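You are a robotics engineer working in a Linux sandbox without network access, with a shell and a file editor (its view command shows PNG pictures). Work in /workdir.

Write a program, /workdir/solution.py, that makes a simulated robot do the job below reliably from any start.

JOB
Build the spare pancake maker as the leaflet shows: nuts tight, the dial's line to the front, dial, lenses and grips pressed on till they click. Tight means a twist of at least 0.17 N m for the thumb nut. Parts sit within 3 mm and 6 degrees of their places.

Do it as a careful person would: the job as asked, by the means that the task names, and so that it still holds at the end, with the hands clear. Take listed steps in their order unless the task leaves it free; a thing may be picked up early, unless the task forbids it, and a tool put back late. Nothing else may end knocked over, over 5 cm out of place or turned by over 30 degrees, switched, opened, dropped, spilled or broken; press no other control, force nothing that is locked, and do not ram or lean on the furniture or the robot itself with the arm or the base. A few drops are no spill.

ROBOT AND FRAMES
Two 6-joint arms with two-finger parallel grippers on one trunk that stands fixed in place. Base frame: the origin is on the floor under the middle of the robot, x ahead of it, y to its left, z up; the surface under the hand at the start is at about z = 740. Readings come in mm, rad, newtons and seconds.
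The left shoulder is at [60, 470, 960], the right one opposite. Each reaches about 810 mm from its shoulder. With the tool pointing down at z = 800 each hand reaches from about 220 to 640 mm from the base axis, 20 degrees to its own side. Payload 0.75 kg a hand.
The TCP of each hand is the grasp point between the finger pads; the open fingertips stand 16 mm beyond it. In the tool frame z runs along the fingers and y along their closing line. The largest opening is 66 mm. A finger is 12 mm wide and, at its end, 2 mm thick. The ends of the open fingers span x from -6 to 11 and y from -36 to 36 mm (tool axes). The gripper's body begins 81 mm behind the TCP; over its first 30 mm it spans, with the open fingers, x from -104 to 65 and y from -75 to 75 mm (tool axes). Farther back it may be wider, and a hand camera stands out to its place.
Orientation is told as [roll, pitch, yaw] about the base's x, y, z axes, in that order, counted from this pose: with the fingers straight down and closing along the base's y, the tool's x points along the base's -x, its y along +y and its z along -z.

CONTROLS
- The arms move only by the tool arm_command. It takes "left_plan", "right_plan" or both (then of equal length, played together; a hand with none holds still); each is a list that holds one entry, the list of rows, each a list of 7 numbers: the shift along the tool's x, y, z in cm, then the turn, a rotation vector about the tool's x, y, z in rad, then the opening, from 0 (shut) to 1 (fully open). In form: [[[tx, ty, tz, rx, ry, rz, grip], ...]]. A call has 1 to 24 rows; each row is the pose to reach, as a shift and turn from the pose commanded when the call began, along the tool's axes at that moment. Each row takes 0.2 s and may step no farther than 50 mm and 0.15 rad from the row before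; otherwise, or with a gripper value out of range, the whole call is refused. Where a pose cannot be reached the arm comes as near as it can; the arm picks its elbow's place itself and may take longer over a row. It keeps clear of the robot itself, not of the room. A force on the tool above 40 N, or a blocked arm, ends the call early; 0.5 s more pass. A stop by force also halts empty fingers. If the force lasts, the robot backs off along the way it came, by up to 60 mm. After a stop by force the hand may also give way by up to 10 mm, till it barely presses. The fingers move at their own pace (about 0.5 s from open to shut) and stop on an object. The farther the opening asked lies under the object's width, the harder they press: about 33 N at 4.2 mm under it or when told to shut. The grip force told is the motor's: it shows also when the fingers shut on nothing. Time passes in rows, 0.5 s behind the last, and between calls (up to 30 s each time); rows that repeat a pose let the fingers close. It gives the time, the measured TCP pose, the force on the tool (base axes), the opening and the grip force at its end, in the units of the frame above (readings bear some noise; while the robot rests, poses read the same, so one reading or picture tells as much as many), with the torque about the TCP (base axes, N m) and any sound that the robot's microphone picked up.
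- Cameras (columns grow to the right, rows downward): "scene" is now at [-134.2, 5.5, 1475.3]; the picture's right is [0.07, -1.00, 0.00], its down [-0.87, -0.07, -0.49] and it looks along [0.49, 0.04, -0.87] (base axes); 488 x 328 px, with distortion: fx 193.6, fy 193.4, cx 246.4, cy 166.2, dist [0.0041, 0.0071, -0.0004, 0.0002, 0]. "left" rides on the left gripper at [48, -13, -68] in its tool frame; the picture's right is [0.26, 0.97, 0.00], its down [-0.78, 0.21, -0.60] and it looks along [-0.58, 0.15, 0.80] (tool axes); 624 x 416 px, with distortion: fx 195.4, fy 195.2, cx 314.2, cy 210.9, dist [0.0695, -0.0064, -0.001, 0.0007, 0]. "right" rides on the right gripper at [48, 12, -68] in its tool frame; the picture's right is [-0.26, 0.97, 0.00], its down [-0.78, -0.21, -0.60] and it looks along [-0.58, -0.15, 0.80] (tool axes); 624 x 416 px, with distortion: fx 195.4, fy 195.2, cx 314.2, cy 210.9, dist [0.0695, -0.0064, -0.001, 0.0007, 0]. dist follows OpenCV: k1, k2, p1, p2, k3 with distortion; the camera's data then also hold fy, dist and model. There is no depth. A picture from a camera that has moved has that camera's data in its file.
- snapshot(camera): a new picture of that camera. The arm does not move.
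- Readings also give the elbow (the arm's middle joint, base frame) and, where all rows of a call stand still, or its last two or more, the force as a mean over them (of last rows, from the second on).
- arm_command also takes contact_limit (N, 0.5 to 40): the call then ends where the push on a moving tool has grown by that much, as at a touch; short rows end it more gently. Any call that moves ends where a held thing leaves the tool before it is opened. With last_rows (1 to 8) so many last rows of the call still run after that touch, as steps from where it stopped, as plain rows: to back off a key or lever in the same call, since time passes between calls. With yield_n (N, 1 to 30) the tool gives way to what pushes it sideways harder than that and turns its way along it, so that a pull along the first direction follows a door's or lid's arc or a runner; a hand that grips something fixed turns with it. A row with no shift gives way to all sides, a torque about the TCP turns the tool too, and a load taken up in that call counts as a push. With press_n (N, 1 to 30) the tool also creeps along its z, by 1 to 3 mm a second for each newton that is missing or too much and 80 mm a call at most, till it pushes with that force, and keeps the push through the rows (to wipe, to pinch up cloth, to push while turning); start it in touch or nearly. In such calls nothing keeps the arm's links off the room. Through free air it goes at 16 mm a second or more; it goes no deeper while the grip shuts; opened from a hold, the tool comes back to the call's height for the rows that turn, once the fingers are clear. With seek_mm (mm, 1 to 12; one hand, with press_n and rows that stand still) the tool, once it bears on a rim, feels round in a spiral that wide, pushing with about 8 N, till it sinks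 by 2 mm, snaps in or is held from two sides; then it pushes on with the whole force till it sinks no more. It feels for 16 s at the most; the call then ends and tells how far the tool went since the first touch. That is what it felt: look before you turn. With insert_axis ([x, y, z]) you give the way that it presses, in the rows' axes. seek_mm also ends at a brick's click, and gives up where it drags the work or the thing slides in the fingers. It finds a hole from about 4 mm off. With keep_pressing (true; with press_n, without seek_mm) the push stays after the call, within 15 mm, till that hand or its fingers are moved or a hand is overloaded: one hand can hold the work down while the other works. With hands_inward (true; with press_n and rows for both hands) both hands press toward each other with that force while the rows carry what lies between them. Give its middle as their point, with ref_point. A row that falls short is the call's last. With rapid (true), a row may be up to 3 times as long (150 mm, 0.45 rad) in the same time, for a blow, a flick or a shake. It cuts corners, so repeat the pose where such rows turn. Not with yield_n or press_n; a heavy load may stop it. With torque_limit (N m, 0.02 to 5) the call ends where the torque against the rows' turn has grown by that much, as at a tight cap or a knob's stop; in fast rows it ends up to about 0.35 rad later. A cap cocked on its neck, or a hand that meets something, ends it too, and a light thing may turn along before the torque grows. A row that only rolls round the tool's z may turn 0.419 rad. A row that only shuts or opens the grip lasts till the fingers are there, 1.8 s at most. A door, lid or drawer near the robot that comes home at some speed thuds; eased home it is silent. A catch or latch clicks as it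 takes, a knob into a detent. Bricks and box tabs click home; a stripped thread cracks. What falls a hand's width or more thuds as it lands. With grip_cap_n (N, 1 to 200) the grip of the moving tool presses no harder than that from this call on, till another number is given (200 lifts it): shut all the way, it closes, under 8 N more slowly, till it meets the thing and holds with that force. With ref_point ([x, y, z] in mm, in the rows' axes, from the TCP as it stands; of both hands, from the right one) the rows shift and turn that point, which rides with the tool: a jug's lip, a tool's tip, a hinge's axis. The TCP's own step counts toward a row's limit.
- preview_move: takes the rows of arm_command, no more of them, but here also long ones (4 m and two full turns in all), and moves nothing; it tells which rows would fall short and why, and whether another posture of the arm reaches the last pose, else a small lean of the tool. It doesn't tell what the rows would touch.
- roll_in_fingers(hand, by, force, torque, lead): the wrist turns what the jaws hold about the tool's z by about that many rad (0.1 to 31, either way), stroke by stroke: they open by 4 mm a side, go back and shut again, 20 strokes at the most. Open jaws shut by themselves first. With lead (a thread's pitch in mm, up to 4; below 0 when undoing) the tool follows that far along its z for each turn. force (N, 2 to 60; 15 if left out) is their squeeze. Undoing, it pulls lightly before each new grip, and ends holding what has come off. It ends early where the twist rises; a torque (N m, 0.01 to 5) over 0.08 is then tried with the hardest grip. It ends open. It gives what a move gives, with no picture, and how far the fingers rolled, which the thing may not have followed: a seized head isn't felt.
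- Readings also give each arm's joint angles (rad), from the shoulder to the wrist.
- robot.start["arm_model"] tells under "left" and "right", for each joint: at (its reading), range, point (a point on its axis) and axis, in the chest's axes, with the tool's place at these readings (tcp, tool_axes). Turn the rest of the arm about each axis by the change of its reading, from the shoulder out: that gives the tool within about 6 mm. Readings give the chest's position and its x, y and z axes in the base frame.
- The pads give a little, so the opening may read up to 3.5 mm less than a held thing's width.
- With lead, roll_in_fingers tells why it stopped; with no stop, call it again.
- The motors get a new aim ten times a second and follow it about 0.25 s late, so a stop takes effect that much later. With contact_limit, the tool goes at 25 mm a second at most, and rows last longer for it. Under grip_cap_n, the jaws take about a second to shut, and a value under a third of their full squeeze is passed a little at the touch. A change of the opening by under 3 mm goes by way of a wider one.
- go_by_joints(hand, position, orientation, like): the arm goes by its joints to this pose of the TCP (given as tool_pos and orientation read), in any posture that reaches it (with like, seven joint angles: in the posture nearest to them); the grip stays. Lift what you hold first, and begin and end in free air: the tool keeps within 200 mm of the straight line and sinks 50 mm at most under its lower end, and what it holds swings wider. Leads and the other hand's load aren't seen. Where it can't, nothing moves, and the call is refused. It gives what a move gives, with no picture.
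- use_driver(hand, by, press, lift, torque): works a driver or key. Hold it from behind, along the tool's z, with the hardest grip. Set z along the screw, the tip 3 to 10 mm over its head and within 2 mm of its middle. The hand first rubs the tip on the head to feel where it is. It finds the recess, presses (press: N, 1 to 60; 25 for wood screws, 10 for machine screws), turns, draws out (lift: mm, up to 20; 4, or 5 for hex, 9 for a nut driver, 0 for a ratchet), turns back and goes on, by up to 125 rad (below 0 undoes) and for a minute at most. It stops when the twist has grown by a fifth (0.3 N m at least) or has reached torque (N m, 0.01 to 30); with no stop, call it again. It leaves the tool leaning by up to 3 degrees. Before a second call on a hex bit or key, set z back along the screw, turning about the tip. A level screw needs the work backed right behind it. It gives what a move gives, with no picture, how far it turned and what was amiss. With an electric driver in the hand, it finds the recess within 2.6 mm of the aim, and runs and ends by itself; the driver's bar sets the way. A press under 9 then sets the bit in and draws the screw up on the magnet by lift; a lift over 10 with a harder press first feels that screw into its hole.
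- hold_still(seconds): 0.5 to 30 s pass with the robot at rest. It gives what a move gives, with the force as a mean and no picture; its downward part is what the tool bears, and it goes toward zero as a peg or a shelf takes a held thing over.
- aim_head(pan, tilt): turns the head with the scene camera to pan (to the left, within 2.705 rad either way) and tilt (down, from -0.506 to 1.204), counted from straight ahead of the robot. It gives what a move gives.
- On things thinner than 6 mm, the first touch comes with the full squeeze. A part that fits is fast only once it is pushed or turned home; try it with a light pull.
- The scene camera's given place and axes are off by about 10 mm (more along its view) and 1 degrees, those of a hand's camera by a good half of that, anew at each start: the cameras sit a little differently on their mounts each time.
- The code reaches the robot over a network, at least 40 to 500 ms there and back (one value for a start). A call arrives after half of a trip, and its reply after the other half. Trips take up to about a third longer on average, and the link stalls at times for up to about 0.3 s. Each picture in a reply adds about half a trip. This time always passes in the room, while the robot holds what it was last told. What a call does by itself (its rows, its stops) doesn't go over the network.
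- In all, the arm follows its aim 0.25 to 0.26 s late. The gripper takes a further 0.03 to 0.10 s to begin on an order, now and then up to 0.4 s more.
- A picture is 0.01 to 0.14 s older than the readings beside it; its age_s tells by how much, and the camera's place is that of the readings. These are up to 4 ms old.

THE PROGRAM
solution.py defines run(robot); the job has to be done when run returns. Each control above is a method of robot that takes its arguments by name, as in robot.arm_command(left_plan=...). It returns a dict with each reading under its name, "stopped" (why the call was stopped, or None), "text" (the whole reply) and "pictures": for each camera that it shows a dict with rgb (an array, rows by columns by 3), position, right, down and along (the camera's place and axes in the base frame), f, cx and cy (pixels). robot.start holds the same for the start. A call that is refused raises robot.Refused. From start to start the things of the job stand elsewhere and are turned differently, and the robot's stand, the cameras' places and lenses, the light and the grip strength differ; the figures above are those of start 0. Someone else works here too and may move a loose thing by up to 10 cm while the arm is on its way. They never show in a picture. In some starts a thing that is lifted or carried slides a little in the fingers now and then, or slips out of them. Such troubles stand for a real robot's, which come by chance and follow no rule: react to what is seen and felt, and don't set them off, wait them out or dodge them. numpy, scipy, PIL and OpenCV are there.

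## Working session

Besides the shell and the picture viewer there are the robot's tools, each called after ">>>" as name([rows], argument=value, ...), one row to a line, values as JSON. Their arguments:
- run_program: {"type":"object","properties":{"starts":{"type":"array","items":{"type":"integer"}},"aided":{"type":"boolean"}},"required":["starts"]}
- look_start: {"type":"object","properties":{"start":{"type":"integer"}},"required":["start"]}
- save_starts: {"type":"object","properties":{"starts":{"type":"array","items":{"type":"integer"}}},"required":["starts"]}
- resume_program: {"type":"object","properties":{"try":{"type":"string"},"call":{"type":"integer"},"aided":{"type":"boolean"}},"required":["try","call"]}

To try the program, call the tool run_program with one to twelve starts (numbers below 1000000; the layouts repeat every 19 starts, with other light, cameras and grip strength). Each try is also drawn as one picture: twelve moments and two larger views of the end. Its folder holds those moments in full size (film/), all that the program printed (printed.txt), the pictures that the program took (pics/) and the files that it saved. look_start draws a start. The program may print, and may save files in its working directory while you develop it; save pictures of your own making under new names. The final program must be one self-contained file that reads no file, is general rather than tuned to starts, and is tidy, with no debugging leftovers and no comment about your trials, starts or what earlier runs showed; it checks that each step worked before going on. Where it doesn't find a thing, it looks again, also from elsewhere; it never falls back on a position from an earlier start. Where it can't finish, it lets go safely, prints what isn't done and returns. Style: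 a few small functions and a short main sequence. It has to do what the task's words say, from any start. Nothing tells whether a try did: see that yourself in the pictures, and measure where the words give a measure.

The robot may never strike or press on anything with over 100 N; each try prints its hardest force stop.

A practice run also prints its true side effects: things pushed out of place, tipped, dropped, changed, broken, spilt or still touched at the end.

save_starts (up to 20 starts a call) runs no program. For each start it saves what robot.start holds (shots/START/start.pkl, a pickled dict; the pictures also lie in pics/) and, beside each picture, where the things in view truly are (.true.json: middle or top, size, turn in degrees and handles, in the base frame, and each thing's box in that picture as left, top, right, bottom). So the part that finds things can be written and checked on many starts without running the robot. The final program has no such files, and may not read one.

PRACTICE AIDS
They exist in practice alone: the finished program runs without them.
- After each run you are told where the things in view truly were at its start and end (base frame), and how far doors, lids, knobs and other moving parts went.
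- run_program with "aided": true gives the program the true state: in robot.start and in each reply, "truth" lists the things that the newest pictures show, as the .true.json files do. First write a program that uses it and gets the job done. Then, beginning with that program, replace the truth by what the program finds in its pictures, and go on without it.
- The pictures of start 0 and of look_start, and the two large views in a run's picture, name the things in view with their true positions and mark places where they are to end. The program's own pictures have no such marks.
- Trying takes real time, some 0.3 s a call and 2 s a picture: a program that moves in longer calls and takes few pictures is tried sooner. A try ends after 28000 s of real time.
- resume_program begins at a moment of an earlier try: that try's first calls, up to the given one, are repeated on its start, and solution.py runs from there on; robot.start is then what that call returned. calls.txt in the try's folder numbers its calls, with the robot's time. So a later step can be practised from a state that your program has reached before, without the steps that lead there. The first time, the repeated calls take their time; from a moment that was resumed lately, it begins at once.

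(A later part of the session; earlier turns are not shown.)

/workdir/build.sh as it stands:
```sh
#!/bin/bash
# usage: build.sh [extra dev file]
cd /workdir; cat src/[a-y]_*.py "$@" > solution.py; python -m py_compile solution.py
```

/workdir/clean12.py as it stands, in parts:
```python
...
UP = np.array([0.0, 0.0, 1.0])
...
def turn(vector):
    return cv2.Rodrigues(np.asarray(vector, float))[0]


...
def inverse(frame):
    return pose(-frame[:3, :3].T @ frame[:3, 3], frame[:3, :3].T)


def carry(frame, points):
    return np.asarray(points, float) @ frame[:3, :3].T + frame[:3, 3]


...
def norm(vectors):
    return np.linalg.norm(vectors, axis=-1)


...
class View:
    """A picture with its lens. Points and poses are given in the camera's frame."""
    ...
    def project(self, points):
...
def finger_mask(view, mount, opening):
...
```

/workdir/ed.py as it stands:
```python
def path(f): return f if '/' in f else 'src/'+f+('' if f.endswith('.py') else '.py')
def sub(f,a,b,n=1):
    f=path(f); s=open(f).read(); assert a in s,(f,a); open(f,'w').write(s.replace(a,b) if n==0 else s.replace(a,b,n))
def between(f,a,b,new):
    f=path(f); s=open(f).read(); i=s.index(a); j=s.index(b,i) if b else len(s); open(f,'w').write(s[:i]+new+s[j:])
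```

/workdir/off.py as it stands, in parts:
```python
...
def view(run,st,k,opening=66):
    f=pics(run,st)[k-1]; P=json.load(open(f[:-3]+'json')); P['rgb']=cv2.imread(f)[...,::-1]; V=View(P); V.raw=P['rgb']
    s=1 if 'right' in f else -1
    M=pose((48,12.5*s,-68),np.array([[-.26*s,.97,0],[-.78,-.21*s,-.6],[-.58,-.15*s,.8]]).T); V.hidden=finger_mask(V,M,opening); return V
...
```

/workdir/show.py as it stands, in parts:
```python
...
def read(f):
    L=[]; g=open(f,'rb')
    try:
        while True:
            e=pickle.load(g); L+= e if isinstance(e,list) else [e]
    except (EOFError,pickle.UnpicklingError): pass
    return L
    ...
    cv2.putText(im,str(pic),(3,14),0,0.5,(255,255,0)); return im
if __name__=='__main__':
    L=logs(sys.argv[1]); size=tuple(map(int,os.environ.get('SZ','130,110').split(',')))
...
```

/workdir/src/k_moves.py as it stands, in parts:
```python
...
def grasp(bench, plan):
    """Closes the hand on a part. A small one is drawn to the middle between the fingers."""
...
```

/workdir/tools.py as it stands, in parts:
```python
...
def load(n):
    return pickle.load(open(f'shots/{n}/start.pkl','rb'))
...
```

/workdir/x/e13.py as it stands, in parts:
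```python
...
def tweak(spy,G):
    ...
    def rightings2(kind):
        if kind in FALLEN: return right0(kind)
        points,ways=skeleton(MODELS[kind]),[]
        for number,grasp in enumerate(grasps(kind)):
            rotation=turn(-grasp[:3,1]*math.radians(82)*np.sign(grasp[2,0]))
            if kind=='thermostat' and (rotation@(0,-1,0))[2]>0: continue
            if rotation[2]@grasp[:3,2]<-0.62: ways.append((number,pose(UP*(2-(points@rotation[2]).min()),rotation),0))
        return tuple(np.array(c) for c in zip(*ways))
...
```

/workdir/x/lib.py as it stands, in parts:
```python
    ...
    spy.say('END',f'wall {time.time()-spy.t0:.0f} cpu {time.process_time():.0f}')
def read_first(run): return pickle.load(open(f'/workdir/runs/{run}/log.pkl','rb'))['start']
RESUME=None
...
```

```bash
cd /workdir && export OMP_NUM_THREADS=1 && python - <<'E'
from ed import *
sub('./x/e13.py',"            rotation=turn(-grasp[:3,1]*math.radians(82)","            if abs(grasp[2,0])<0.3: continue\n            rotation=turn(-grasp[:3,1]*math.radians(82)")
E
cat mock.py; (X=/workdir/x/e13.py timeout 500 python mock.py 0 > /tmp/m0.txt 2>&1 &) ; X=/workdir/x/e13.py timeout 500 python mock.py 5 > /tmp/m5.txt 2>&1; sleep 5; tail -3 /tmp/m0.txt /tmp/m5.txt; ls mock
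```

```text
"""Offline fake robot. usage: python mock.py START [FIRST=n] [event ...]; events: move:kind:nth_picture_near  slip:kind[:mm of travel]  slide:kind"""
import sys,os,pickle,json,glob,subprocess
N=int(sys.argv[1]); ARGS=sys.argv[2:]
sys.path.insert(0,'/workdir'); from tools import load,truth
START0,TRUTH=load(N),truth(N)
d=f'/workdir/mock/m_start{N}_{"_".join(ARGS).replace(":","-").replace(" ","")}'; os.makedirs(d,exist_ok=True); os.chdir(d)
exec(compile(''.join(open(f).read() for f in sorted(glob.glob('/workdir/src/[a-y]_*.py'))+['/workdir/x/lib.py']+os.environ.get('X','').split()),'sol','exec'))
EDGE=[235,205,240,238,245,255,258,250,235,278,205,275,245,243,250,280,295,298,205]
rng=np.random.default_rng(N)
class Thing:
    def __init__(s,kind,F): s.kind,s.F,s.on,s.by,s.step,s.tw=kind,F,None,[],None,0
    def frame(s): return s.on.frame()@s.F if s.on else s.F
class Fake:
    class Refused(Exception): pass
    def __init__(s):
        s.things=[Thing(k,F) for k,F in true_parts(TRUTH)]
        s.things.append(Thing('rest',shifted(s.get('element').F,-20*UP)))
        s.edge=ConvexHull(np.vstack([[(x,y) for x in (EDGE[N%19],800) for y in (-620,660)]]+[carry(t.F,relief(t.kind))[:,:2] for t in s.things])).equations
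        for k in missing(type('B',(),{'parts':[type('P',(),{'kind':t.kind,'lost':False}) for t in s.things]})).elements(): s.things.append(Thing(k,s.free(upright(380,-250),100,13)))
        s.q={h:np.delete(START0[h+'_joint angles'],2)*MIRROR[h] for h in SHOULDERS}; s.cmd={h:tool_pose(h,q) for h,q in s.q.items()}
        s.off={h:rng.normal(0,0.025,6) for h in s.q}; s.open={h:65.9 for h in s.q}; s.hold={h:None for h in s.q}; s.twist={h:0 for h in s.q}; s.t=0; s.heard=''
        s.told={h:inverse(s.cmd[h])@View(START0['pictures'][h]).told for h in s.q}; s.mount={h:nudged(m,rng.normal(0,1,6)*(2,2,3,.004,.004,.004)) for h,m in s.told.items()}
        s.start=START0; s.rays={}; s.events=[a.split(':') for a in ARGS if ':' in a]
    def get(s,k): return next(t for t in s.things if t.kind==k)
    def free(s,F,r,size,me=None):
        P=cKDTree(np.vstack([carry(t.frame(),relief(t.kind))[:,:2] for t in s.things if t is not me and t.on is None]))
        for k in range(3000):
            G=shifted(F,(*polar(rng.uniform(.4,1)*r,rng.uniform(0,360)),0))@upright(0,0,0,rng.uniform(-.4,.4))
            pts=carry(G,relief(me.kind)[::5])[:,:2] if me else G[None,:2,3]
            if P.query(pts)[0].min()>size+12-k/200 and (pts@s.edge[:,:2].T+s.edge[:,2]).max()<0: return G
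        return F
    def tool(s,h): return tool_pose(h,s.q[h]+s.off[h])
    def reply(s,stopped=None):
        r={'stopped':stopped,'t':s.t,'text':'heard: '+s.heard if s.heard else ''}; s.heard=''
        for h,q in s.q.items():
            T=tool_pose(h,q); r.update({h+'_tool_pos':T[:3,3].round(1).tolist(),h+'_orientation':Rotation.from_matrix(T[:3,:3]@DOWN).as_euler('xyz').tolist(),h+'_opening':s.open[h],h+'_joint angles':np.insert(q*MIRROR[h],2,0).tolist(),h+'_wrist_torque':[0,0,s.twist[h]]})
        return r
    def floor(s,t,F):
        H=s.get('housing').frame(); L=inverse(H)@F; steps=[x for x in LEAFLET if x.kind==t.kind and norm(x.seat[:2,3]-L[:2,3])<12]
        if steps:
            x=steps[0]; ok=norm(x.seat[:2,3]-L[:2,3])<1.5 or L[2,3]<x.seat[2,3]+x.gates[-1]-1
            return TABLE+x.seat[2,3]+(0 if ok else x.gates[-1]),x if ok else None
        if s.get('plate').step and norm(L[:2,3])<90: return TABLE+47,None
        if t.kind=='element' and norm(s.get('rest').F[:2,3]-F[:2,3])<25: return TABLE+20,None
        return TABLE,None
    def release(s,h,slip=False):
        t,_=s.hold[h]; s.hold[h]=None; t.by.remove(h)
        if t.by or t.step: return
        P=t.F@FALLEN.get(t.kind,np.eye(4)); e=s.event('tip',proper(t.kind))
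        if e and slip: s.events.remove(e); P=P@upright(0,0,0,rng.uniform(0,6.3))@pose(rotation=turn((math.radians(float((e+[90])[2])),0,0)))
        k=min(ways_to_lie(t.kind),key=lambda k:abs(math.acos(np.clip(P[2,2],-1,1))-math.acos(FALLEN.get(k,np.eye(4))[2,2])))
        if k!=t.kind:
            A=FALLEN.get(k,np.eye(4)); t.kind=k; c=carry(P,(0,0,9))
            t.F=upright(*c[:2],TABLE,math.atan2(P[1,2],P[0,2])-math.atan2(A[1,2],A[0,2]) if abs(A[2,2])<.5 else yaw_of(P)); print('now',k,t.F[:2,3])
        z,x=s.floor(t,t.F); H=s.get('housing'); t.F=upright(*t.F[:2,3],z,yaw_of(t.F))
        if x: t.step=x; t.F[:2,3]=carry(H.F,x.seat[:3,3])[:2]
        if t is not H and (x or z>TABLE+30): t.on,t.F=H,inverse(H.F)@t.F
    def event(s,name,kind):
        for e in s.events:
            if e[:2]==[name,kind]: return e
    def go(s,h,T,grip):
        q=joint_angles(h,T)
        if norm(step_between(T,tool_pose(h,q))[:3])>2: return 'out of reach'
        q0=s.q[h]; s.q[h]=q-own_sag(q); dq=s.q[h][5]-q0[5]; s.twist[h]=0.06*np.sign(dq) if abs(dq)>1e-3 else s.twist[h]
        if s.hold[h]:
            t,rel=s.hold[h]
            if t.kind=='nut' and t.step:
                z=t.F[2,3]-dq/6.283; t.F=upright(*t.F[:2,3],z,yaw_of(t.F)-dq); t.tw=max(47-z,0)*6.283*0.8; s.twist[h]+=t.tw
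            elif t.kind=='housing' or t.kind=='plate' and len(t.by)==1:
                F=s.tool(h)@rel; t.F=upright(*F[:2,3],TABLE,yaw_of(F))
            else:
                F=s.tool(h)@rel; z,x=s.floor(t,F)
                if F[2,2]<.9: z-=(skeleton(MODELS[t.kind])@F[2,:3]).min()
                if F[2,3]<z:
                    if x and x.finish=='click' and z-F[2,3]>3 and not t.tw: s.heard,t.tw='snap',1
                    s.q[h][1]+=(z-F[2,3])/jacobian(h,s.q[h],rel[:3,3])[2,1]; F=s.tool(h)@rel
                t.way+=norm(F[:3,3]-t.F[:3,3])/len(t.by); t.F=F; e=s.event('slip',t.kind)
                if e and t.way>float((e+[20])[2]): s.events.remove(e); s.release(h,True); s.open[h]=0; return 'the held thing left the tool'
                e=s.event('slide',t.kind)
                if e and t.way>float((e+[20])[2]): s.events.remove(e); s.hold[h]=(t,pose((2,0,3),about_y(0.08))@rel)
            if grip>0: s.release(h)
        if not s.hold[h]:
            was,s.open[h]=s.open[h],min(grip*66,65.9); P=carry(s.tool(h),PINCH)
            for t in s.things if grip==0 and was>0 else ():
                if t.kind in HOLDS and (not t.step or t.kind=='nut') and norm(carry(t.frame(),[(x,y,HOLDS[t.kind].height) for x,y,_ in HOLDS[t.kind].spots])-P).min()<5:
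                    if not t.step: t.F,t.on=t.frame(),None
                    s.hold[h]=(t,inverse(s.tool(h))@t.frame()); t.by.append(h); t.way=0; s.open[h]=np.ptp(carry(s.hold[h][1],skeleton(MODELS[t.kind]))[:,1])-1 if t.kind in FALLEN else HOLDS[t.kind].width-1; break
    def arm_command(s,left_plan=None,right_plan=None,grip_cap_n=None,torque_limit=None):
        P={h:p[0] for h,p in (('left',left_plan),('right',right_plan)) if p}; base=dict(s.cmd); n=len(next(iter(P.values()))); assert 0<n<=24 and all(len(p)==n for p in P.values()); tw0=dict(s.twist)
        noise={h:rng.normal(0,1,6)*(.4,.4,.1,0,0,0)*(np.abs(np.array(p)[:,:5]).max()>1e-6) for h,p in P.items()}
        for k in range(n):
            s.t+=0.2
            for h,p in P.items():
                T=nudged(base[h],np.array(p[k][:6])*(10,10,10,1,1,1)); st=step_between(s.cmd[h],T)
                if norm(st[:3])>50 or norm(st[3:])>(0.419 if np.abs(st[:5]).max()<1e-6 else 0.15): raise s.Refused(f'step {st}')
                s.cmd[h]=T; stop=s.go(h,nudged(T,noise[h]),p[k][6])
                if torque_limit and s.twist[h]-max(tw0[h],0.06)>torque_limit: stop='torque'
                if stop:
                    for g in P: s.cmd[g]=tool_pose(g,s.q[g])
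                    return s.reply(stop)
        s.t+=0.7
        for h in P:
            for t in s.things:
                e=s.event('move',t.kind)
                if e and not t.by and not t.step and 'trace' and sum(x.step is not None for x in s.things)>=int((e+[0])[2]) and norm(s.tool(h)[:3,3]-t.frame()[:3,3])<(120 if t.kind not in FOOTPRINTS else 190):
                    s.events.remove(e); t.F=s.free(t.F,100,0,t); print('moved',t.kind,t.F[:3,3])
        return s.reply()
    def go_by_joints(s,hand,position,orientation,like):
        s.cmd[hand]=pose(position,Rotation.from_euler('xyz',orientation).as_matrix()@DOWN); s.go(hand,s.cmd[hand],0 if s.hold[hand] else s.open[hand]/66); s.t+=1; return s.reply()
    def snapshot(s,camera):
        h=camera; pic=dict(START0['pictures'][h]); V=View(pic)
        if h not in s.rays: s.rays[h]=V.rays(np.stack(np.meshgrid(np.arange(624),np.arange(416)),-1))
        C=s.tool(h)@s.mount[h]; R=s.rays[h]@C[:3,:3].T; eye=C[:3,3]; depth=np.where(R[...,2]<-.01,(TABLE-eye[2])/np.minimum(R[...,2],-.01),1e5)
        P=eye+R*depth[...,None]; im=np.where(((P[...,:2]@s.edge[:,:2].T+s.edge[:,2]).max(-1)<0)[...,None],np.array(BLUE,float),(110.,100,95))
        for solids,F in [(MODELS[t.kind],t.frame()) for t in s.things]+[([Blade(BLACK,on_finger(WEDGE,k,s.open[h]),((0,1),(1,2),(2,3),(0,3))) for k in SIDES],s.tool(h))]:
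            for so in solids:
                pts=carry(inverse(C)@F,so.edges(carry(inverse(F),eye))[:,:3]); px=V.project(pts[pts[:,2]>5])
                if not len(px): continue
                (x0,y0),(x1,y1)=np.clip(px.min(0)-3,0,700).astype(int),np.clip(px.max(0)+4,0,700).astype(int); r=R[y0:y1,x0:x1]
                if not r.size: continue
                e,top=so.enter(carry(inverse(F),eye),r.reshape(-1,3)@F[:3,:3]); e,top=e.reshape(r.shape[:2]),top.reshape(r.shape[:2]); m=e<depth[y0:y1,x0:x1]
                depth[y0:y1,x0:x1][m]=e[m]; im[y0:y1,x0:x1][m]=np.where(top[m],1,.6)[:,None]*np.nan_to_num(so.colour,nan=170+10*(solids.index(so)%3))
        T=tool_pose(h,s.q[h])@s.told[h]; pic.update(rgb=np.clip(cv2.GaussianBlur(im,(0,0),.7)+rng.normal(0,1.5,im.shape),0,255).astype(np.uint8),position=T[:3,3],right=T[:3,0],down=T[:3,1],along=T[:3,2])
        inv={v[0]:(k,v[1]) for k,v in NAMES.items()}
        tr=[dict(name=inv[proper(t.kind)][0],centre=carry(t.frame(),(*-np.array(inv[proper(t.kind)][1]),0)).tolist(),foot_top_z=[t.frame()[2,3]],yaw=math.degrees(yaw_of(t.frame())),tilt=round(math.degrees(math.acos(np.clip((t.frame()@FALLEN.get(t.kind,np.eye(4)))[2,2],-1,1))))) for t in s.things if proper(t.kind) in inv]
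        return dict(pictures={h:pic},text='',stopped=None,truth=tr)
for a in ARGS:
    if '=' in a: exec(a)
F=Fake(); run(F)
print(N,ARGS,'t',round(F.t),'unused',F.events,'not in:',[t.kind for t in F.things if not t.step and t.kind not in('housing','rest')],'nuts',[round(t.tw,2) for t in F.things if t.kind=='nut'],'cpu',round(time.process_time()),'MB',__import__('resource').getrusage(0).ru_maxrss>>10)
m_start0_
m_start0_FIRST=6_slip-shield_slip-insulator_slide-element
m_start11_slip-grip-200_move-housing
m_start12_FIRST=6_slip-element_move-plate_slip-nut
m_start16_move-element_slip-nut
m_start16_move-element_slip-nut_FIRST=6
m_start16_move-element_slip-nut_move-plate-9
m_start2_FIRST=6_slip-plate_move-housing-3_slip-grip-100
m_start3_FIRST=11
m_start3_slip-fuse_move-cover_slide-dial
m_start3_slip-fuse_move-cover_slide-dial_move-housing-7
m_start4_
m_start5_
m_start5_move-nut-12_slip-shield
m_start8_slip-plate_slip-element
tail: option used in invalid context -- 3
```

```bash
cd /workdir && cat /tmp/m0.txt /tmp/m5.txt | cut -c1-220; for s in 0 5; do grep -E "TIP|FOUND|EXAMINED|OVERRIDE|STAND|FAIL|!!|END" mock/m_start${s}_/trace.txt | cut -c1-200; done; pgrep -f mock.py
```

```text
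now nut (on its rim) [326.8 100.8]
now nut [320.1 107.8]
now grip (on its side) [ 412.4 -308.2]
now grip [ 412.4 -339.5]
now red lens (on its side) [417.1 256.4]
now red lens [431.  269.8]
now nut (on its rim) [353.7 121.1]
now nut [315.4 104.4]
0 [] t 523 unused [] not in: ['thermostat', 'fuse', 'cover', 'shield', 'insulator', 'insulator', 'insulator', 'element', 'plate', 'dial', 'red lens', 'green lens', 'nut', 'grip', 'nut', 'grip'] nuts [0, 0] cpu 65 MB 239
now insulator (on its side) [ 332.8 -321.8]
now insulator [ 348.  -340.8]
now green lens (on its side) [378.5 117.4]
now green lens [381.7 115.6]
now thermostat (on its front) [407.5 239. ]
now thermostat [405.9 238. ]
now dial (on its edge) [465.8 404.7]
now dial [464.9 410.4]
now dial (on its edge) [465.  427.8]
now dial [464.8 433.5]
5 [] t 661 unused [] not in: ['thermostat', 'fuse', 'cover', 'shield', 'insulator', 'insulator', 'insulator', 'element', 'plate', 'dial', 'red lens', 'green lens', 'nut', 'grip', 'nut', 'grip'] nuts [0, 0] cpu 73 MB 220
[30 p12 61s] ==== TIP nut 6.37146295165455 [340. 100. 753.4]
[50 p17 97s] FOUND nut (on its rim) [330. 100.8 740. ] ([326.77032580798453, 100.77373685311524, 740.0], 90, -90.12994914515495)
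[58 p20 117s] EXAMINED nut (on its rim) [330. 100.8 740. ] axis [-10. -0. 0.] expected [-9.9 0. 1.4] ([326.77032580798453, 100.77373685311524, 740.0], 90, -90.12994914515495)
[58 p20 117s] == STAND UP nut (on its rim) 7.060825178363079 left [330. 100.8 740. ] -> [315. 100. 749.3] leans 41.252961249419265 40.747038750580735
[77 p25 150s] FOUND nut [323.3 107.7 740. ] ([320.10141742794934, 107.78519766090746, 740.0], 0, -45.16540831708038)
[85 p28 170s] EXAMINED nut [323.4 107.9 740. ] axis [-0. 0. 10.] expected [-1. -1. 9.9] ([320.10141742794934, 107.78519766090746, 740.0], 0, -45.16540831708038)
[85 p28 170s] ==== TIP grip 6.279498096124422 [ 415. -300. 754.9]
[105 p33 208s] FOUND grip (on its side) [ 415.2 -308.7 740. ] ([412.3939723534053, -308.1645152556778, 740.0], 90, 15.053744958713033)
[114 p36 231s] EXAMINED grip (on its side) [ 414.8 -308.7 740. ] axis [ 2.6 -9.7 -0. ] expected [ 2.6 -9.6 1.4] ([412.3939723534053, -308.1645152556778, 740.0], 90, 15.053744958713033)
[114 p36 231s] == STAND UP grip (on its side) 6.61629593525096 right [ 414.8 -308.7 740. ] -> [ 415. -325. 758.8] leans 41.252961249419265 40.747038750580735
[132 p41 265s] FOUND grip [ 415.2 -339.9 740. ] ([412.4242748405251, -339.50983830270997, 740.0], 0, 179.89858352678064)
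[141 p44 288s] EXAMINED grip [ 414.9 -340. 740. ] axis [ 0. -0. 10.] expected [-0. 1.4 9.9] ([412.4242748405251, -339.50983830270997, 740.0], 0, 179.89858352678064)
[141 p44 288s] ==== TIP red lens 6.836531372357384 [415. 250. 749.6]
[162 p49 328s] FOUND red lens (on its side) [419.4 254.9 740. ] ([417.0759302712736, 256.3706686807974, 740.0], 90, 135.10397805931552)
[171 p52 351s] EXAMINED red lens (on its side) [419.3 255.3 740. ] axis [-7. -7.1 -0. ] expected [7. 7. 1.4] ([417.0759302712736, 256.3706686807974, 740.0], 90, 135.10397805931552)
[171 p52 351s] OVERRIDE red lens (on its side)
[171 p52 351s] == STAND UP red lens (on its side) 7.4763890266061255 left [420.5 256.5 740. ] -> [440. 275. 747.6] leans 41.252961249419265 40.747038750580735
[190 p57 388s] FOUND red lens [434.5 269.7 740. ] ([430.98400700113706, 269.8449505463362, 740.0], 0, 134.88308267618342)
[199 p60 411s] EXAMINED red lens [434.5 269.8 740. ] axis [-0. -0. 10.] expected [1. 1. 9.9] ([430.98400700113706, 269.8449505463362, 740.0], 0, 134.88308267618342)
[199 p60 411s] ==== TIP fuse inf [ 315. -500. 748.6]
[199 p60 411s] ==== TIP nut2 6.354090392864426 [365. 125. 753.4]
[217 p65 442s] FOUND nut (on its rim) [357. 120.9 740. ] ([353.7157506000089, 121.08320773183218, 740.0], 90, -59.933088193846956)
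[225 p68 462s] EXAMINED nut (on its rim) [357.3 121.2 740. ] axis [-8.7 -5. 0. ] expected [-8.6 -5. 1.4] ([353.7157506000089, 121.08320773183218, 740.0], 90, -59.933088193846956)
[225 p68 462s] == STAND UP nut (on its rim) 8.205289538786257 left [357.3 121.2 740. ] -> [315. 100. 744.4] leans 34.37746770784939 39.6225322921506
[245 p73 503s] FOUND nut [318.7 104.5 740. ] ([315.4294981705054, 104.44620564360015, 740.0], 0, 134.93710065485047)
[253 p76 523s] EXAMINED nut [318.9 104.4 740. ] axis [-0. -0. 10.] expected [ 2. 1.9 -9.6] ([315.4294981705054, 104.44620564360015, 740.0], 0, 134.93710065485047)
[253 p76 523s] END wall 66 cpu 65
[30 p12 61s] ==== TIP insulator 6.3789113782436155 [ 340. -325. 758.8]
[50 p17 104s] FOUND insulator (on its side) [ 336.5 -317.9 740. ] ([332.8069980716292, -321.7967908667207, 740.0], 90, -165.4235099439072)
[58 p20 126s] EXAMINED insulator (on its side) [ 336.8 -318.1 740. ] axis [-2.6 9.7 -0. ] expected [-2.6 9.6 1.4] ([332.8069980716292, -321.7967908667207, 740.0], 90, -165.4235099439072)
[58 p20 126s] == STAND UP insulator (on its side) 6.594380575732523 right [ 336.8 -318.1 740. ] -> [ 340. -325. 750.9] leans 41.252961249419265 40.747038750580735
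[77 p25 163s] FOUND insulator [ 351.6 -337. 740. ] ([347.98795794385217, -340.7867718392547, 740.0], 0, -135.39702192836327)
[85 p28 185s] EXAMINED insulator [ 352. -337.2 740. ] axis [ 0. 0. 10.] expected [-1. 1. 9.9] ([347.98795794385217, -340.7867718392547, 740.0], 0, -135.39702192836327)
[85 p28 185s] ==== TIP green lens 6.7570070873330685 [390. 125. 749.6]
[107 p33 228s] FOUND green lens (on its side) [380.7 121.6 740. ] ([378.5477422718622, 117.44226406251884, 740.0], 90, -60.457661041864284)
[115 p36 248s] EXAMINED green lens (on its side) [382.5 122.7 740. ] axis [ 8.7 5. -0. ] expected [-8.6 -5. 1.4] ([378.5477422718622, 117.44226406251884, 740.0], 90, -60.457661041864284)
[115 p36 248s] OVERRIDE green lens (on its side)
[115 p36 248s] == STAND UP green lens (on its side) 7.4571590132152785 left [381.1 122. 739.9] -> [390. 125. 747.6] leans 41.252961249419265 40.747038750580735
[134 p41 284s] FOUND green lens [383.9 119.8 740. ] ([381.6569133728406, 115.62174295130667, 740.0], 0, 134.60943698062124)
[142 p44 304s] EXAMINED green lens [383.8 119.8 740. ] axis [-0. -0. 10.] expected [0.9 1. 9.9] ([381.6569133728406, 115.62174295130667, 740.0], 0, 134.60943698062124)
[142 p44 304s] ==== TIP thermostat 6.133244253607435 [415. 250. 753.1]
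[161 p49 339s] FOUND thermostat (on its front) [408.9 243.1 740. ] ([409.9682215351445, 241.43726469375906, 740.0], 90, -45.172277762445454)
[169 p52 362s] EXAMINED thermostat (on its front) [408.5 243.2 740. ] axis [-7.1 -7.1 -0. ] expected [-7. -7. 1.4] ([409.9682215351445, 241.43726469375906, 740.0], 90, -45.172277762445454)
[169 p52 362s] == STAND UP thermostat (on its front) 6.761902331823591 left [408.5 243.2 740. ] -> [415. 250. 752.3] leans 41.252961249419265 40.747038750580735
[188 p57 400s] FOUND thermostat [407.3 242. 740. ] ([403.45126285123223, 235.51521003558386, 740.0], 0, 134.8453578170768)
[196 p60 423s] EXAMINED thermostat [406.8 242.2 740. ] axis [ 0. 0. 10.] expected [0.9 1. 9.9] ([403.45126285123223, 235.51521003558386, 740.0], 0, 134.8453578170768)
[196 p60 423s] ==== TIP dial 6.304295802159868 [465. 400. 756.3]
[217 p65 467s] FOUND dial (on its edge) [466.3 409.1 740. ] ([465.7749921068876, 404.69094125463675, 740.0], 90, 164.63354703849197)
[225 p68 489s] EXAMINED dial (on its edge) [465.7 409.1 740. ] axis [2.7 9.6 0. ] expected [2.6 9.6 1.4] ([465.7749921068876, 404.69094125463675, 740.0], 90, 164.63354703849197)
[225 p68 489s] == STAND UP dial (on its edge) 6.808553285659564 left [465.7 409.1 740. ] -> [465. 400. 747.9] leans 41.252961249419265 40.747038750580735
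[244 p73 523s] FOUND dial [465.6 414.9 740. ] ([464.88751557709946, 410.37411743821036, 740.0], 0, -0.4300410792963897)
[252 p76 545s] EXAMINED dial [464.8 414.9 740. ] axis [-0. -0. 10.] expected [ 0. -1.4 9.9] ([464.88751557709946, 410.37411743821036, 740.0], 0, -0.4300410792963897)
[252 p76 545s] ==== TIP dial2 6.385797701538476 [465. 425. 756.4]
[272 p81 584s] FOUND dial (on its edge) [465.7 432.2 740. ] ([464.97806507942107, 427.8082252180122, 740.0], 90, 179.56707331071607)
[280 p84 605s] EXAMINED dial (on its edge) [464.9 432.3 740. ] axis [-0. 10. -0.] expected [0. 9.9 1.3] ([464.97806507942107, 427.8082252180122, 740.0], 90, 179.56707331071607)
[280 p84 605s] == STAND UP dial (on its edge) 6.803110625176043 left [464.9 432.3 740. ] -> [465. 425. 748.] leans 41.252961249419265 40.747038750580735
[301 p89 640s] FOUND dial [465.3 438.2 740. ] ([464.7709204109011, 433.4934400055627, 740.0], 0, 179.59646413463278)
[309 p92 661s] EXAMINED dial [464.6 438.1 740. ] axis [ 0. -0. 10.] expected [ 0. 1.3 -9.9] ([464.7709204109011, 433.4934400055627, 740.0], 0, 179.59646413463278)
[309 p92 661s] END wall 73 cpu 73
```

```bash
cd /workdir && ./build.sh x/lib.py x/e13.py
```

```text
(no output)
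```

>>> run_program(starts=[0,5], aided=true)

```text
start 0: the program ran to its end; ended at 758 s after 336 calls; force stops 0; side effects: none; picture: runs/031_start0/film.png
truly, at the start (base frame, mm): pancake maker housing middle [508.0, -20.0, 769.0], turned -80.0 degrees; thermostat middle [377.0, 190.0, 760.0], turned -145.0 degrees; heat fuse middle [557.0, 317.0, 748.0], turned -18.0 degrees; control cover middle [313.0, 360.0, 758.0], turned 109.0 degrees; heat shield middle [543.0, 201.0, 752.0], turned -102.0 degrees; insulator middle [464.0, -252.0, 753.0], turned 27.0 degrees; insulator middle [383.0, -213.0, 753.0], turned 105.0 degrees; insulator middle [309.0, -55.0, 753.0], turned 167.0 degrees; heating element middle [467.0, 440.0, 764.0], turned -107.0 degrees; hot plate middle [634.0, -365.0, 755.0], turned 96.0 degrees; heat dial middle [318.0, 266.0, 748.0], turned -73.0 degrees; red lens middle [422.0, 257.0, 748.0], turned -8.0 degrees; green lens middle [303.0, 167.0, 748.0], turned -110.0 degrees; thumb nut middle [322.0, 124.0, 747.0], turned 114.0 degrees; handle grip middle [404.0, -276.0, 757.0], turned -100.0 degrees; thumb nut middle [438.0, -196.0, 747.0], turned -64.0 degrees
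truly, at the end (base frame, mm): pancake maker housing middle [508.0, -20.0, 769.0], turned -80.0 degrees; thermostat middle [377.0, 190.0, 760.0], turned -145.0 degrees; heat fuse middle [557.0, 317.0, 748.0], turned -18.0 degrees; control cover middle [313.0, 360.0, 758.0], turned 109.0 degrees; heat shield middle [543.0, 201.0, 752.0], turned -102.0 degrees; insulator middle [464.0, -252.0, 753.0], turned 27.0 degrees; insulator middle [383.0, -213.0, 753.0], turned 105.0 degrees; insulator middle [309.0, -55.0, 753.0], turned 167.0 degrees; heating element middle [467.0, 440.0, 764.0], turned -107.0 degrees; hot plate middle [634.0, -365.0, 755.0], turned 96.0 degrees; heat dial middle [318.0, 266.0, 748.0], turned -73.0 degrees; red lens middle [431.0, 264.0, 748.0], turned -58.0 degrees; green lens middle [303.0, 167.0, 748.0], turned -110.0 degrees; thumb nut middle [340.0, 130.0, 751.0], turned -47.0 degrees; handle grip middle [404.0, -276.0, 757.0], turned -100.0 degrees; thumb nut middle [453.0, -195.0, 747.0], turned 157.0 degrees

start 5: the program ran to its end; ended at 451 s after 182 calls; force stops 0; side effects: none; picture: runs/031_start5/film.png
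truly, at the start (base frame, mm): pancake maker housing middle [561.0, 49.0, 769.0], turned -98.0 degrees; thermostat middle [421.0, 249.0, 760.0], turned 152.0 degrees; heat fuse middle [364.0, 184.0, 748.0], turned -135.0 degrees; control cover middle [349.0, 392.0, 758.0], turned 123.0 degrees; heat shield middle [564.0, 269.0, 752.0], turned -83.0 degrees; insulator middle [358.0, -337.0, 753.0], turned 91.0 degrees; insulator middle [362.0, -261.0, 753.0], turned -5.0 degrees; insulator middle [437.0, -179.0, 753.0], turned -103.0 degrees; heating element middle [647.0, 446.0, 764.0], turned -88.0 degrees; hot plate middle [581.0, -228.0, 755.0], turned -92.0 degrees; heat dial middle [436.0, 399.0, 748.0], turned -139.0 degrees; red lens middle [320.0, 149.0, 748.0], turned -71.0 degrees; green lens middle [392.0, 109.0, 748.0], turned -69.0 degrees; thumb nut middle [344.0, 55.0, 747.0], turned 145.0 degrees; handle grip middle [340.0, -127.0, 757.0], turned -111.0 degrees; thumb nut middle [358.0, -26.0, 747.0], turned 23.0 degrees
truly, at the end (base frame, mm): pancake maker housing middle [561.0, 49.0, 769.0], turned -98.0 degrees; thermostat middle [410.0, 180.0, 760.0], turned 167.0 degrees; heat fuse middle [364.0, 184.0, 748.0], turned -135.0 degrees; control cover middle [349.0, 392.0, 758.0], turned 123.0 degrees; heat shield middle [564.0, 269.0, 752.0], turned -83.0 degrees; insulator middle [358.0, -337.0, 753.0], turned 91.0 degrees; insulator middle [357.0, -260.0, 753.0], turned 20.0 degrees; insulator middle [437.0, -179.0, 753.0], turned -103.0 degrees; heating element middle [647.0, 446.0, 764.0], turned -88.0 degrees; hot plate middle [581.0, -228.0, 755.0], turned -92.0 degrees; heat dial middle [464.0, 411.0, 754.0], turned 12.0 degrees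; red lens middle [320.0, 149.0, 748.0], turned -71.0 degrees; thumb nut middle [344.0, 55.0, 747.0], turned 145.0 degrees; handle grip middle [340.0, -127.0, 757.0], turned -111.0 degrees; thumb nut middle [358.0, -26.0, 747.0], turned 23.0 degrees; handle grip middle [394.0, -111.0, 757.0], turned -171.0 degrees
```

```bash
cd /workdir; for s in 0 5; do grep -E "TIP|FOUND|EXAMINED|OVERRIDE|STAND|FAIL|!!|END|Trouble|Error|<" runs/031_start${s}/trace.txt | cut -c1-220; echo; done
```

```text
[30 p12 88s] ==== TIP nut 6.241303575733384 [340. 125. 753.4]
[58 p19 148s] FOUND nut (on its rim) [345.6 136.1 740. ] ([340.0, 129.0, 751.0], 90, -46.0)
[66 p22 172s] EXAMINED nut (on its rim) [348.9 140.1 739.9] axis [6.7 7.4 0. ] expected [7. 7. 1.3] ([340.0, 129.0, 751.0], 90, -46.0)
[66 p22 172s] == STAND UP nut (on its rim) 7.174956583160514 left [348.9 140.1 739.9] -> [365. 125. 749.3] leans 41.252961249419265 40.747038750580735
[77 p25 197s] < arm_command ["left hand out of reach, approached as far as the arm can: row 4 (row 4: the arm would meet the robot's body; short by 9.0 mm and 0.0 rad)"] None
[77 p25 197s] !!!! FAIL nut 802, in move
<run_path>.Halt: an arm halted: out of reach
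[89 p27 215s] ==== TIP grip 6.176093624204892 [ 315. -250. 754.9]
[112 p32 259s] FOUND grip (on its side) [ 331.2 -260.2 740. ] ([321.0, -267.0, 753.0], 90, 46.0)
[121 p35 285s] EXAMINED grip (on its side) [ 331.9 -266.6 739.9] axis [ 7.3 -6.9 -0. ] expected [ 7. -7. 1.3] ([321.0, -267.0, 753.0], 90, 46.0)
[121 p35 285s] == STAND UP grip (on its side) 6.569985769516273 right [ 331.9 -266.6 739.9] -> [ 340. -275. 758.8] leans 34.37746770784939 47.6225322921506
[143 p40 333s] FOUND grip [ 352.4 -285.7 740. ] ([340.0, -291.0, 757.0], 0, 150.0)
[152 p43 359s] EXAMINED grip [ 350.1 -289.2 740. ] axis [-0. -0. 10.] expected [-1. 0.9 9.9] ([340.0, -291.0, 757.0], 0, 150.0)
[152 p43 359s] ==== TIP red lens 6.944618345676256 [415. 250. 749.6]
[174 p48 400s] FOUND red lens (on its side) [414.7 260. 740. ] ([411.0, 255.0, 748.0], 90, -31.0)
[183 p51 424s] EXAMINED red lens (on its side) [414.6 262.7 740. ] axis [-4.9 -8.7 0. ] expected [4.9 8.6 1.4] ([411.0, 255.0, 748.0], 90, -31.0)
[183 p51 424s] OVERRIDE red lens (on its side)
[183 p51 424s] == STAND UP red lens (on its side) 7.420626290488902 left [415.3 264.4 739.9] -> [440. 275. 747.6] leans 41.252961249419265 40.747038750580735
[203 p56 463s] FOUND red lens [434.3 270. 740. ] ([431.0, 264.0, 748.0], 0, -58.0)
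[212 p59 488s] EXAMINED red lens [435.2 273.8 740. ] axis [-0. -0. 10.] expected [0.9 0.9 9.9] ([431.0, 264.0, 748.0], 0, -58.0)
[212 p59 488s] ==== TIP fuse inf [ 315. -500. 748.6]
[212 p59 488s] ==== TIP nut2 6.413916210131437 [ 465. -175. 753.4]
[234 p64 531s] FOUND nut (on its rim) [ 452.8 -167.2 740. ] ([446.0, -173.0, 751.0], 90, 59.0)
[242 p67 553s] !! found the nut cannot be made out
[242 p67 553s] == STAND UP nut (on its rim) 8.892550011056253 right [ 448.4 -161.7 740. ] -> [ 465. -175. 744.4] leans 27.50197416627952 46.49802583372049
[263 p72 594s] FOUND nut (upside down) [ 466. -185.2 740. ] ([455.0, -191.0, 747.0], 180, -114.0)
[271 p75 616s] !! found the nut cannot be made out
[271 p75 616s] OVERRIDE nut (upside down)
[271 p75 616s] == STAND UP nut (upside down) 6.894697726853015 right [ 462. -182.3 740. ] -> [ 465. -175. 752.] leans 41.252961249419265 40.747038750580735
[298 p83 669s] FOUND nut (on its rim) [ 461.2 -186.3 740. ] ([454.0, -193.0, 751.0], 90, -166.0)
[306 p86 690s] !! found the nut cannot be made out
[306 p86 690s] == STAND UP nut (on its rim) 7.979960242102476 right [ 461.2 -180.8 740. ] -> [ 465. -175. 748.] leans 34.37746770784939 39.6225322921506
[328 p91 736s] FOUND nut (upside down) [ 464.3 -186.1 740. ] ([453.0, -195.0, 747.0], 0, 157.0)
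[336 p94 758s] !! found the nut cannot be made out
[336 p94 758s] END wall 813 cpu 80

[30 p12 89s] ==== TIP insulator 6.23816766207465 [ 365. -250. 758.8]
[50 p17 130s] FOUND insulator (on its side) [ 369.5 -266.4 740. ] ([377.0, -269.0, 756.0], 90, -149.0)
[58 p20 154s] EXAMINED insulator (on its side) [ 366.3 -265.7 740. ] axis [ 5. -8.6 0. ] expected [ 4.9 -8.6 1.3] ([377.0, -269.0, 756.0], 90, -149.0)
[58 p20 154s] == STAND UP insulator (on its side) 6.5708521710410706 right [ 366.3 -265.7 740. ] -> [ 340. -250. 750.9] leans 41.252961249419265 40.747038750580735
[78 p25 198s] FOUND insulator [ 351. -258.3 740. ] ([357.0, -260.0, 753.0], 0, 20.0)
[86 p28 222s] EXAMINED insulator [ 348.7 -257.4 740.1] axis [-0. 0. 10.] expected [-0.9 0.9 9.9] ([357.0, -260.0, 753.0], 0, 20.0)
[86 p28 222s] ==== TIP green lens 6.761783432563172 [390. 100. 749.6]
[111 p33 276s] FOUND green lens (on its side) [380. 101.4 740. ] ([384.0, 100.0, 748.0], 90, 104.0)
[119 p36 299s] EXAMINED green lens (on its side) [380.1 102.8 740. ] axis [-9.6 -2.8 0. ] expected [-9.6 -2.5 1.4] ([384.0, 100.0, 748.0], 90, 104.0)
[119 p36 299s] == STAND UP green lens (on its side) 7.542800926494983 left [380.1 102.8 740. ] -> [390. 100. 747.6] leans 41.252961249419265 40.747038750580735
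[141 p41 345s] FOUND green lens [385.7 100.2 740. ] ([389.0, 99.0, 748.0], 0, -52.0)
[149 p44 368s] EXAMINED green lens [385.1 102.6 739.9] axis [ 0. -0. 10.] expected [1.3 0. 9.9] ([389.0, 99.0, 748.0], 0, -52.0)
[149 p44 368s] ==== TIP thermostat 6.209432034874005 [390. 250. 753.1]
[151 p45 372s] !!!! FAIL thermostat plan)
 raise Trouble(f"the {part.kind} is not where it was")
<run_path>.Trouble: the thermostat is not where it was
[151 p45 372s] ==== TIP dial 6.366909923970014 [465. 400. 756.3]
[171 p50 416s] FOUND dial (on its edge) [461.9 412.7 740. ] ([464.0, 411.0, 754.0], 85, 12.0)
[179 p53 441s] EXAMINED dial (on its edge) [457.4 413.4 739.8] axis [ -0.3 -10. -0. ] expected [-0. 9.9 1.5] ([464.0, 411.0, 754.0], 85, 12.0)
[179 p53 441s] OVERRIDE dial (on its edge)
[179 p53 441s] == STAND UP dial (on its edge) 6.897201853976593 left [456.8 416.2 739.7] -> [465. 425. 747.9] leans 41.252961249419265 40.747038750580735
[182 p54 451s] !!!! FAIL dial ~^^^^^^^^
 raise Trouble(f"the {part.kind} has been moved")
<run_path>.Trouble: the dial (on its edge) has been moved
[182 p54 451s] !!!! FAIL dial2 Traceback (most recent call last):
ValueError: min() iterable argument is empty
[182 p54 451s] END wall 474 cpu 49
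```

```bash
cd /workdir && cat dev.py | head -60; cat > t59.py <<'E'
import sys,pickle,glob,numpy as np,cv2
exec(compile(''.join(open(f).read() for f in sorted(glob.glob('/workdir/src/[a-y]_*.py'))),'sol','exec'))
def records(run):
    f=open(f'/workdir/runs/{run}/log.pkl','rb'); R=[]
    while 1:
        try: R.append(pickle.load(f))
        except EOFError: return R
class H:
    def __init__(s,pic,rec):
        d=dict(pic['data']); d['rgb']=cv2.imdecode(d['rgb'],1); s.raw=d['rgb']; s.view=View(d); s.view.hidden=finger_mask(s.view,rec['mount'],pic['opening']); s.cam=rec['cam']; s.cast=rec['cast']; s.side=rec['h']
    def camera(s): return s.cam
def closes(run):
    R=records(run); P={r['pic']:r for r in R if r['tag']=='pic'}
    return [(H(P[r['pic']],r),r) for r in R if r['tag']=='close']
def crop(h,r,w=36,n=200):
    p=carry(inverse(h.cam),r['frame'][:3,3]+UP*9); c=h.view.project(p); s=w*195/norm(p)
    M=np.array([[2*s/n,0,c[0]-s],[0,2*s/n,c[1]-s]]); return cv2.warpAffine(h.raw,M,(n,n),flags=cv2.INTER_CUBIC|cv2.WARP_INVERSE_MAP),M
if __name__=='__main__':
    C=closes(sys.argv[1]); T=[]
    for h,r in C:
        im,_=crop(h,r,32,200); cv2.putText(im,f"{r['pic']} {r['h'][0]} t{r['truth'] and r['truth'][1]} d{norm(h.cam[:3,3]-r['frame'][:3,3]):.0f}",(2,12),0,.45,(255,255,0)); T.append(im)
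    while len(T)%6: T.append(0*T[0])
    cv2.imwrite('v/a.png',np.vstack([np.hstack(T[i:i+6]) for i in range(0,len(T),6)])[...,::-1])
E
python t59.py 031_start0; cp v/a.png v/b.png; python t59.py 031_start5
```

```text
import pickle, json, glob, os, sys
exec(''.join(open(f).read() for f in sorted(glob.glob('/workdir/src/[a-y]_*.py'))))
from tools import load, truth, save, grid
np.set_printoptions(suppress=True,linewidth=200,precision=2)
def overlay(view,rgb,items,s=3,box=None,flip=True):
    im=cv2.resize(rgb,None,fx=s,fy=s,interpolation=cv2.INTER_CUBIC)
    allp=[]
    for k,(solids,frame) in enumerate(items):
        o=Outline(view,solids,frame,[it for j,it in enumerate(items) if j!=k])
        if len(o.points)==0: continue
        px=o.pixels(frame); off,cl=o.match(frame,1.5); allp.append(px)
        for p,d,c in zip(px,off,cl):
            cv2.circle(im,tuple(np.rint(((p+0.5)*s-0.5)*16).astype(int)),14,(0,255,0) if c>0.2 and abs(d)<0.6 else (255,0,255),-1,cv2.LINE_AA,4)
    if box is not None:
        c=np.vstack(allp); c=(c.min(0)+c.max(0))/2 if len(box)==2 else np.array(box[2:])
        im=cv2.getRectSubPix(im,(int(box[0]*s),int(box[1]*s)),(float(round(c[0]*s)),float(round(c[1]*s))))
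    return im[::-1,::-1] if flip else im
def readpose(r,h): return pose(r[h+'_tool_pos'],Rotation.from_euler('xyz',r[h+'_orientation']).as_matrix()@np.diag([-1,1,-1]))
def darkmask(L,h):
    m=np.percentile(np.array([e['pic']['rgb'].max(2) for e in L if e['h']==h]),85,axis=0)<95
    return cv2.dilate(cv2.morphologyEx(m.astype(np.uint8),cv2.MORPH_OPEN,np.ones((3,3))),np.ones((7,7)))>0
def rect(view,frame,z,x0,x1,y0,y1,s,gridstep=10):
    X,Y=np.meshgrid(np.arange(x0,x1,1/s),np.arange(y1,y0,-1/s))
    im=view.colours(view.project(carry(frame,np.stack([X,Y,0*X+z],-1)))).astype(np.uint8).copy()
    for x in range(int(np.ceil(x0/gridstep))*gridstep,int(x1),gridstep):
        for y in range(int(np.ceil(y0/gridstep))*gridstep,int(y1),gridstep):
            cv2.circle(im,(int(round((x-x0)*s)),int(round((y1-y)*s))),2 if x%50==0 and y%50==0 else 1,(255,0,0) if x*y else (0,160,0),-1)
    return im
_sp=spaced
def bundle(make,par,free,views,frames,iters=6,reach=2.0,fixpose=False,priors=None,verbose=True,psig=5.0):
    """adjust model params + per-view poses"""
    global spaced
    par=dict(par); frames=list(frames)
    for it in range(iters):
        rows=[];rhs=[];ws=[]
        nP=len(free); n=nP+6*len(views)
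        A=np.zeros((n,n)); b=np.zeros(n); res=[]
        for k,(v,F) in enumerate(zip(views,frames)):
            rec=[]
            def sp1(l): s=_sp(l); rec.append(s); return s
            spaced=sp1; o=Outline(v,make(par),F); spaced=_sp
            if len(o.points)<10: continue
            r=reach*(1-0.5*it/max(iters-1,1)); off,cl=o.match(F,round(r*2)/2)
            J=np.zeros((len(off),n)); J[:,nP+6*k:nP+6*k+6]=(o.motion(F)*o.normal[...,None]).sum(1)
            px=o.pixels(F)
            for j,name in enumerate(free):
                p2=dict(par); p2[name]+=0.01; itr=iter(rec); spaced=lambda l:next(itr)
                E=np.vstack([s.edges(inverse(F)[:3,3]) for s in make(p2)]); spaced=_sp
                J[:,j]=((v.project(carry(F,E[o.index,:3]))-px)*o.normal).sum(1)/0.01
            w=cl/(1+(off/(0.45*r))**2)**2
            A+=(J.T*w)@J; b+=J.T@(w*off); res.append(np.mean(np.sqrt(cl)*np.exp(-(off/0.9)**2)))
            if priors is not None:
                S=np.linalg.inv(priors[k][1]); sl=slice(nP+6*k,nP+6*k+6); A[sl,sl]+=S; b[sl]-=S@step_between(priors[k][0],F)
        A+=np.diag([1/psig**2]*nP+([1e8]*6 if fixpose else [1e-2]*3+[100]*3)*len(views))
        d=np.linalg.solve(A,b)
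        for j,name in enumerate(free): par[name]+=d[j]
        frames=[nudged(F,d[nP+6*k:nP+6*k+6]) for k,F in enumerate(frames)]
    if verbose:
        sd=np.sqrt(np.diag(np.linalg.inv(A)))
        print(' '.join(f'{nm}={par[nm]:.2f}({sd[j]:.2f})' for j,nm in enumerate(free))); print('q',np.array(res))
```

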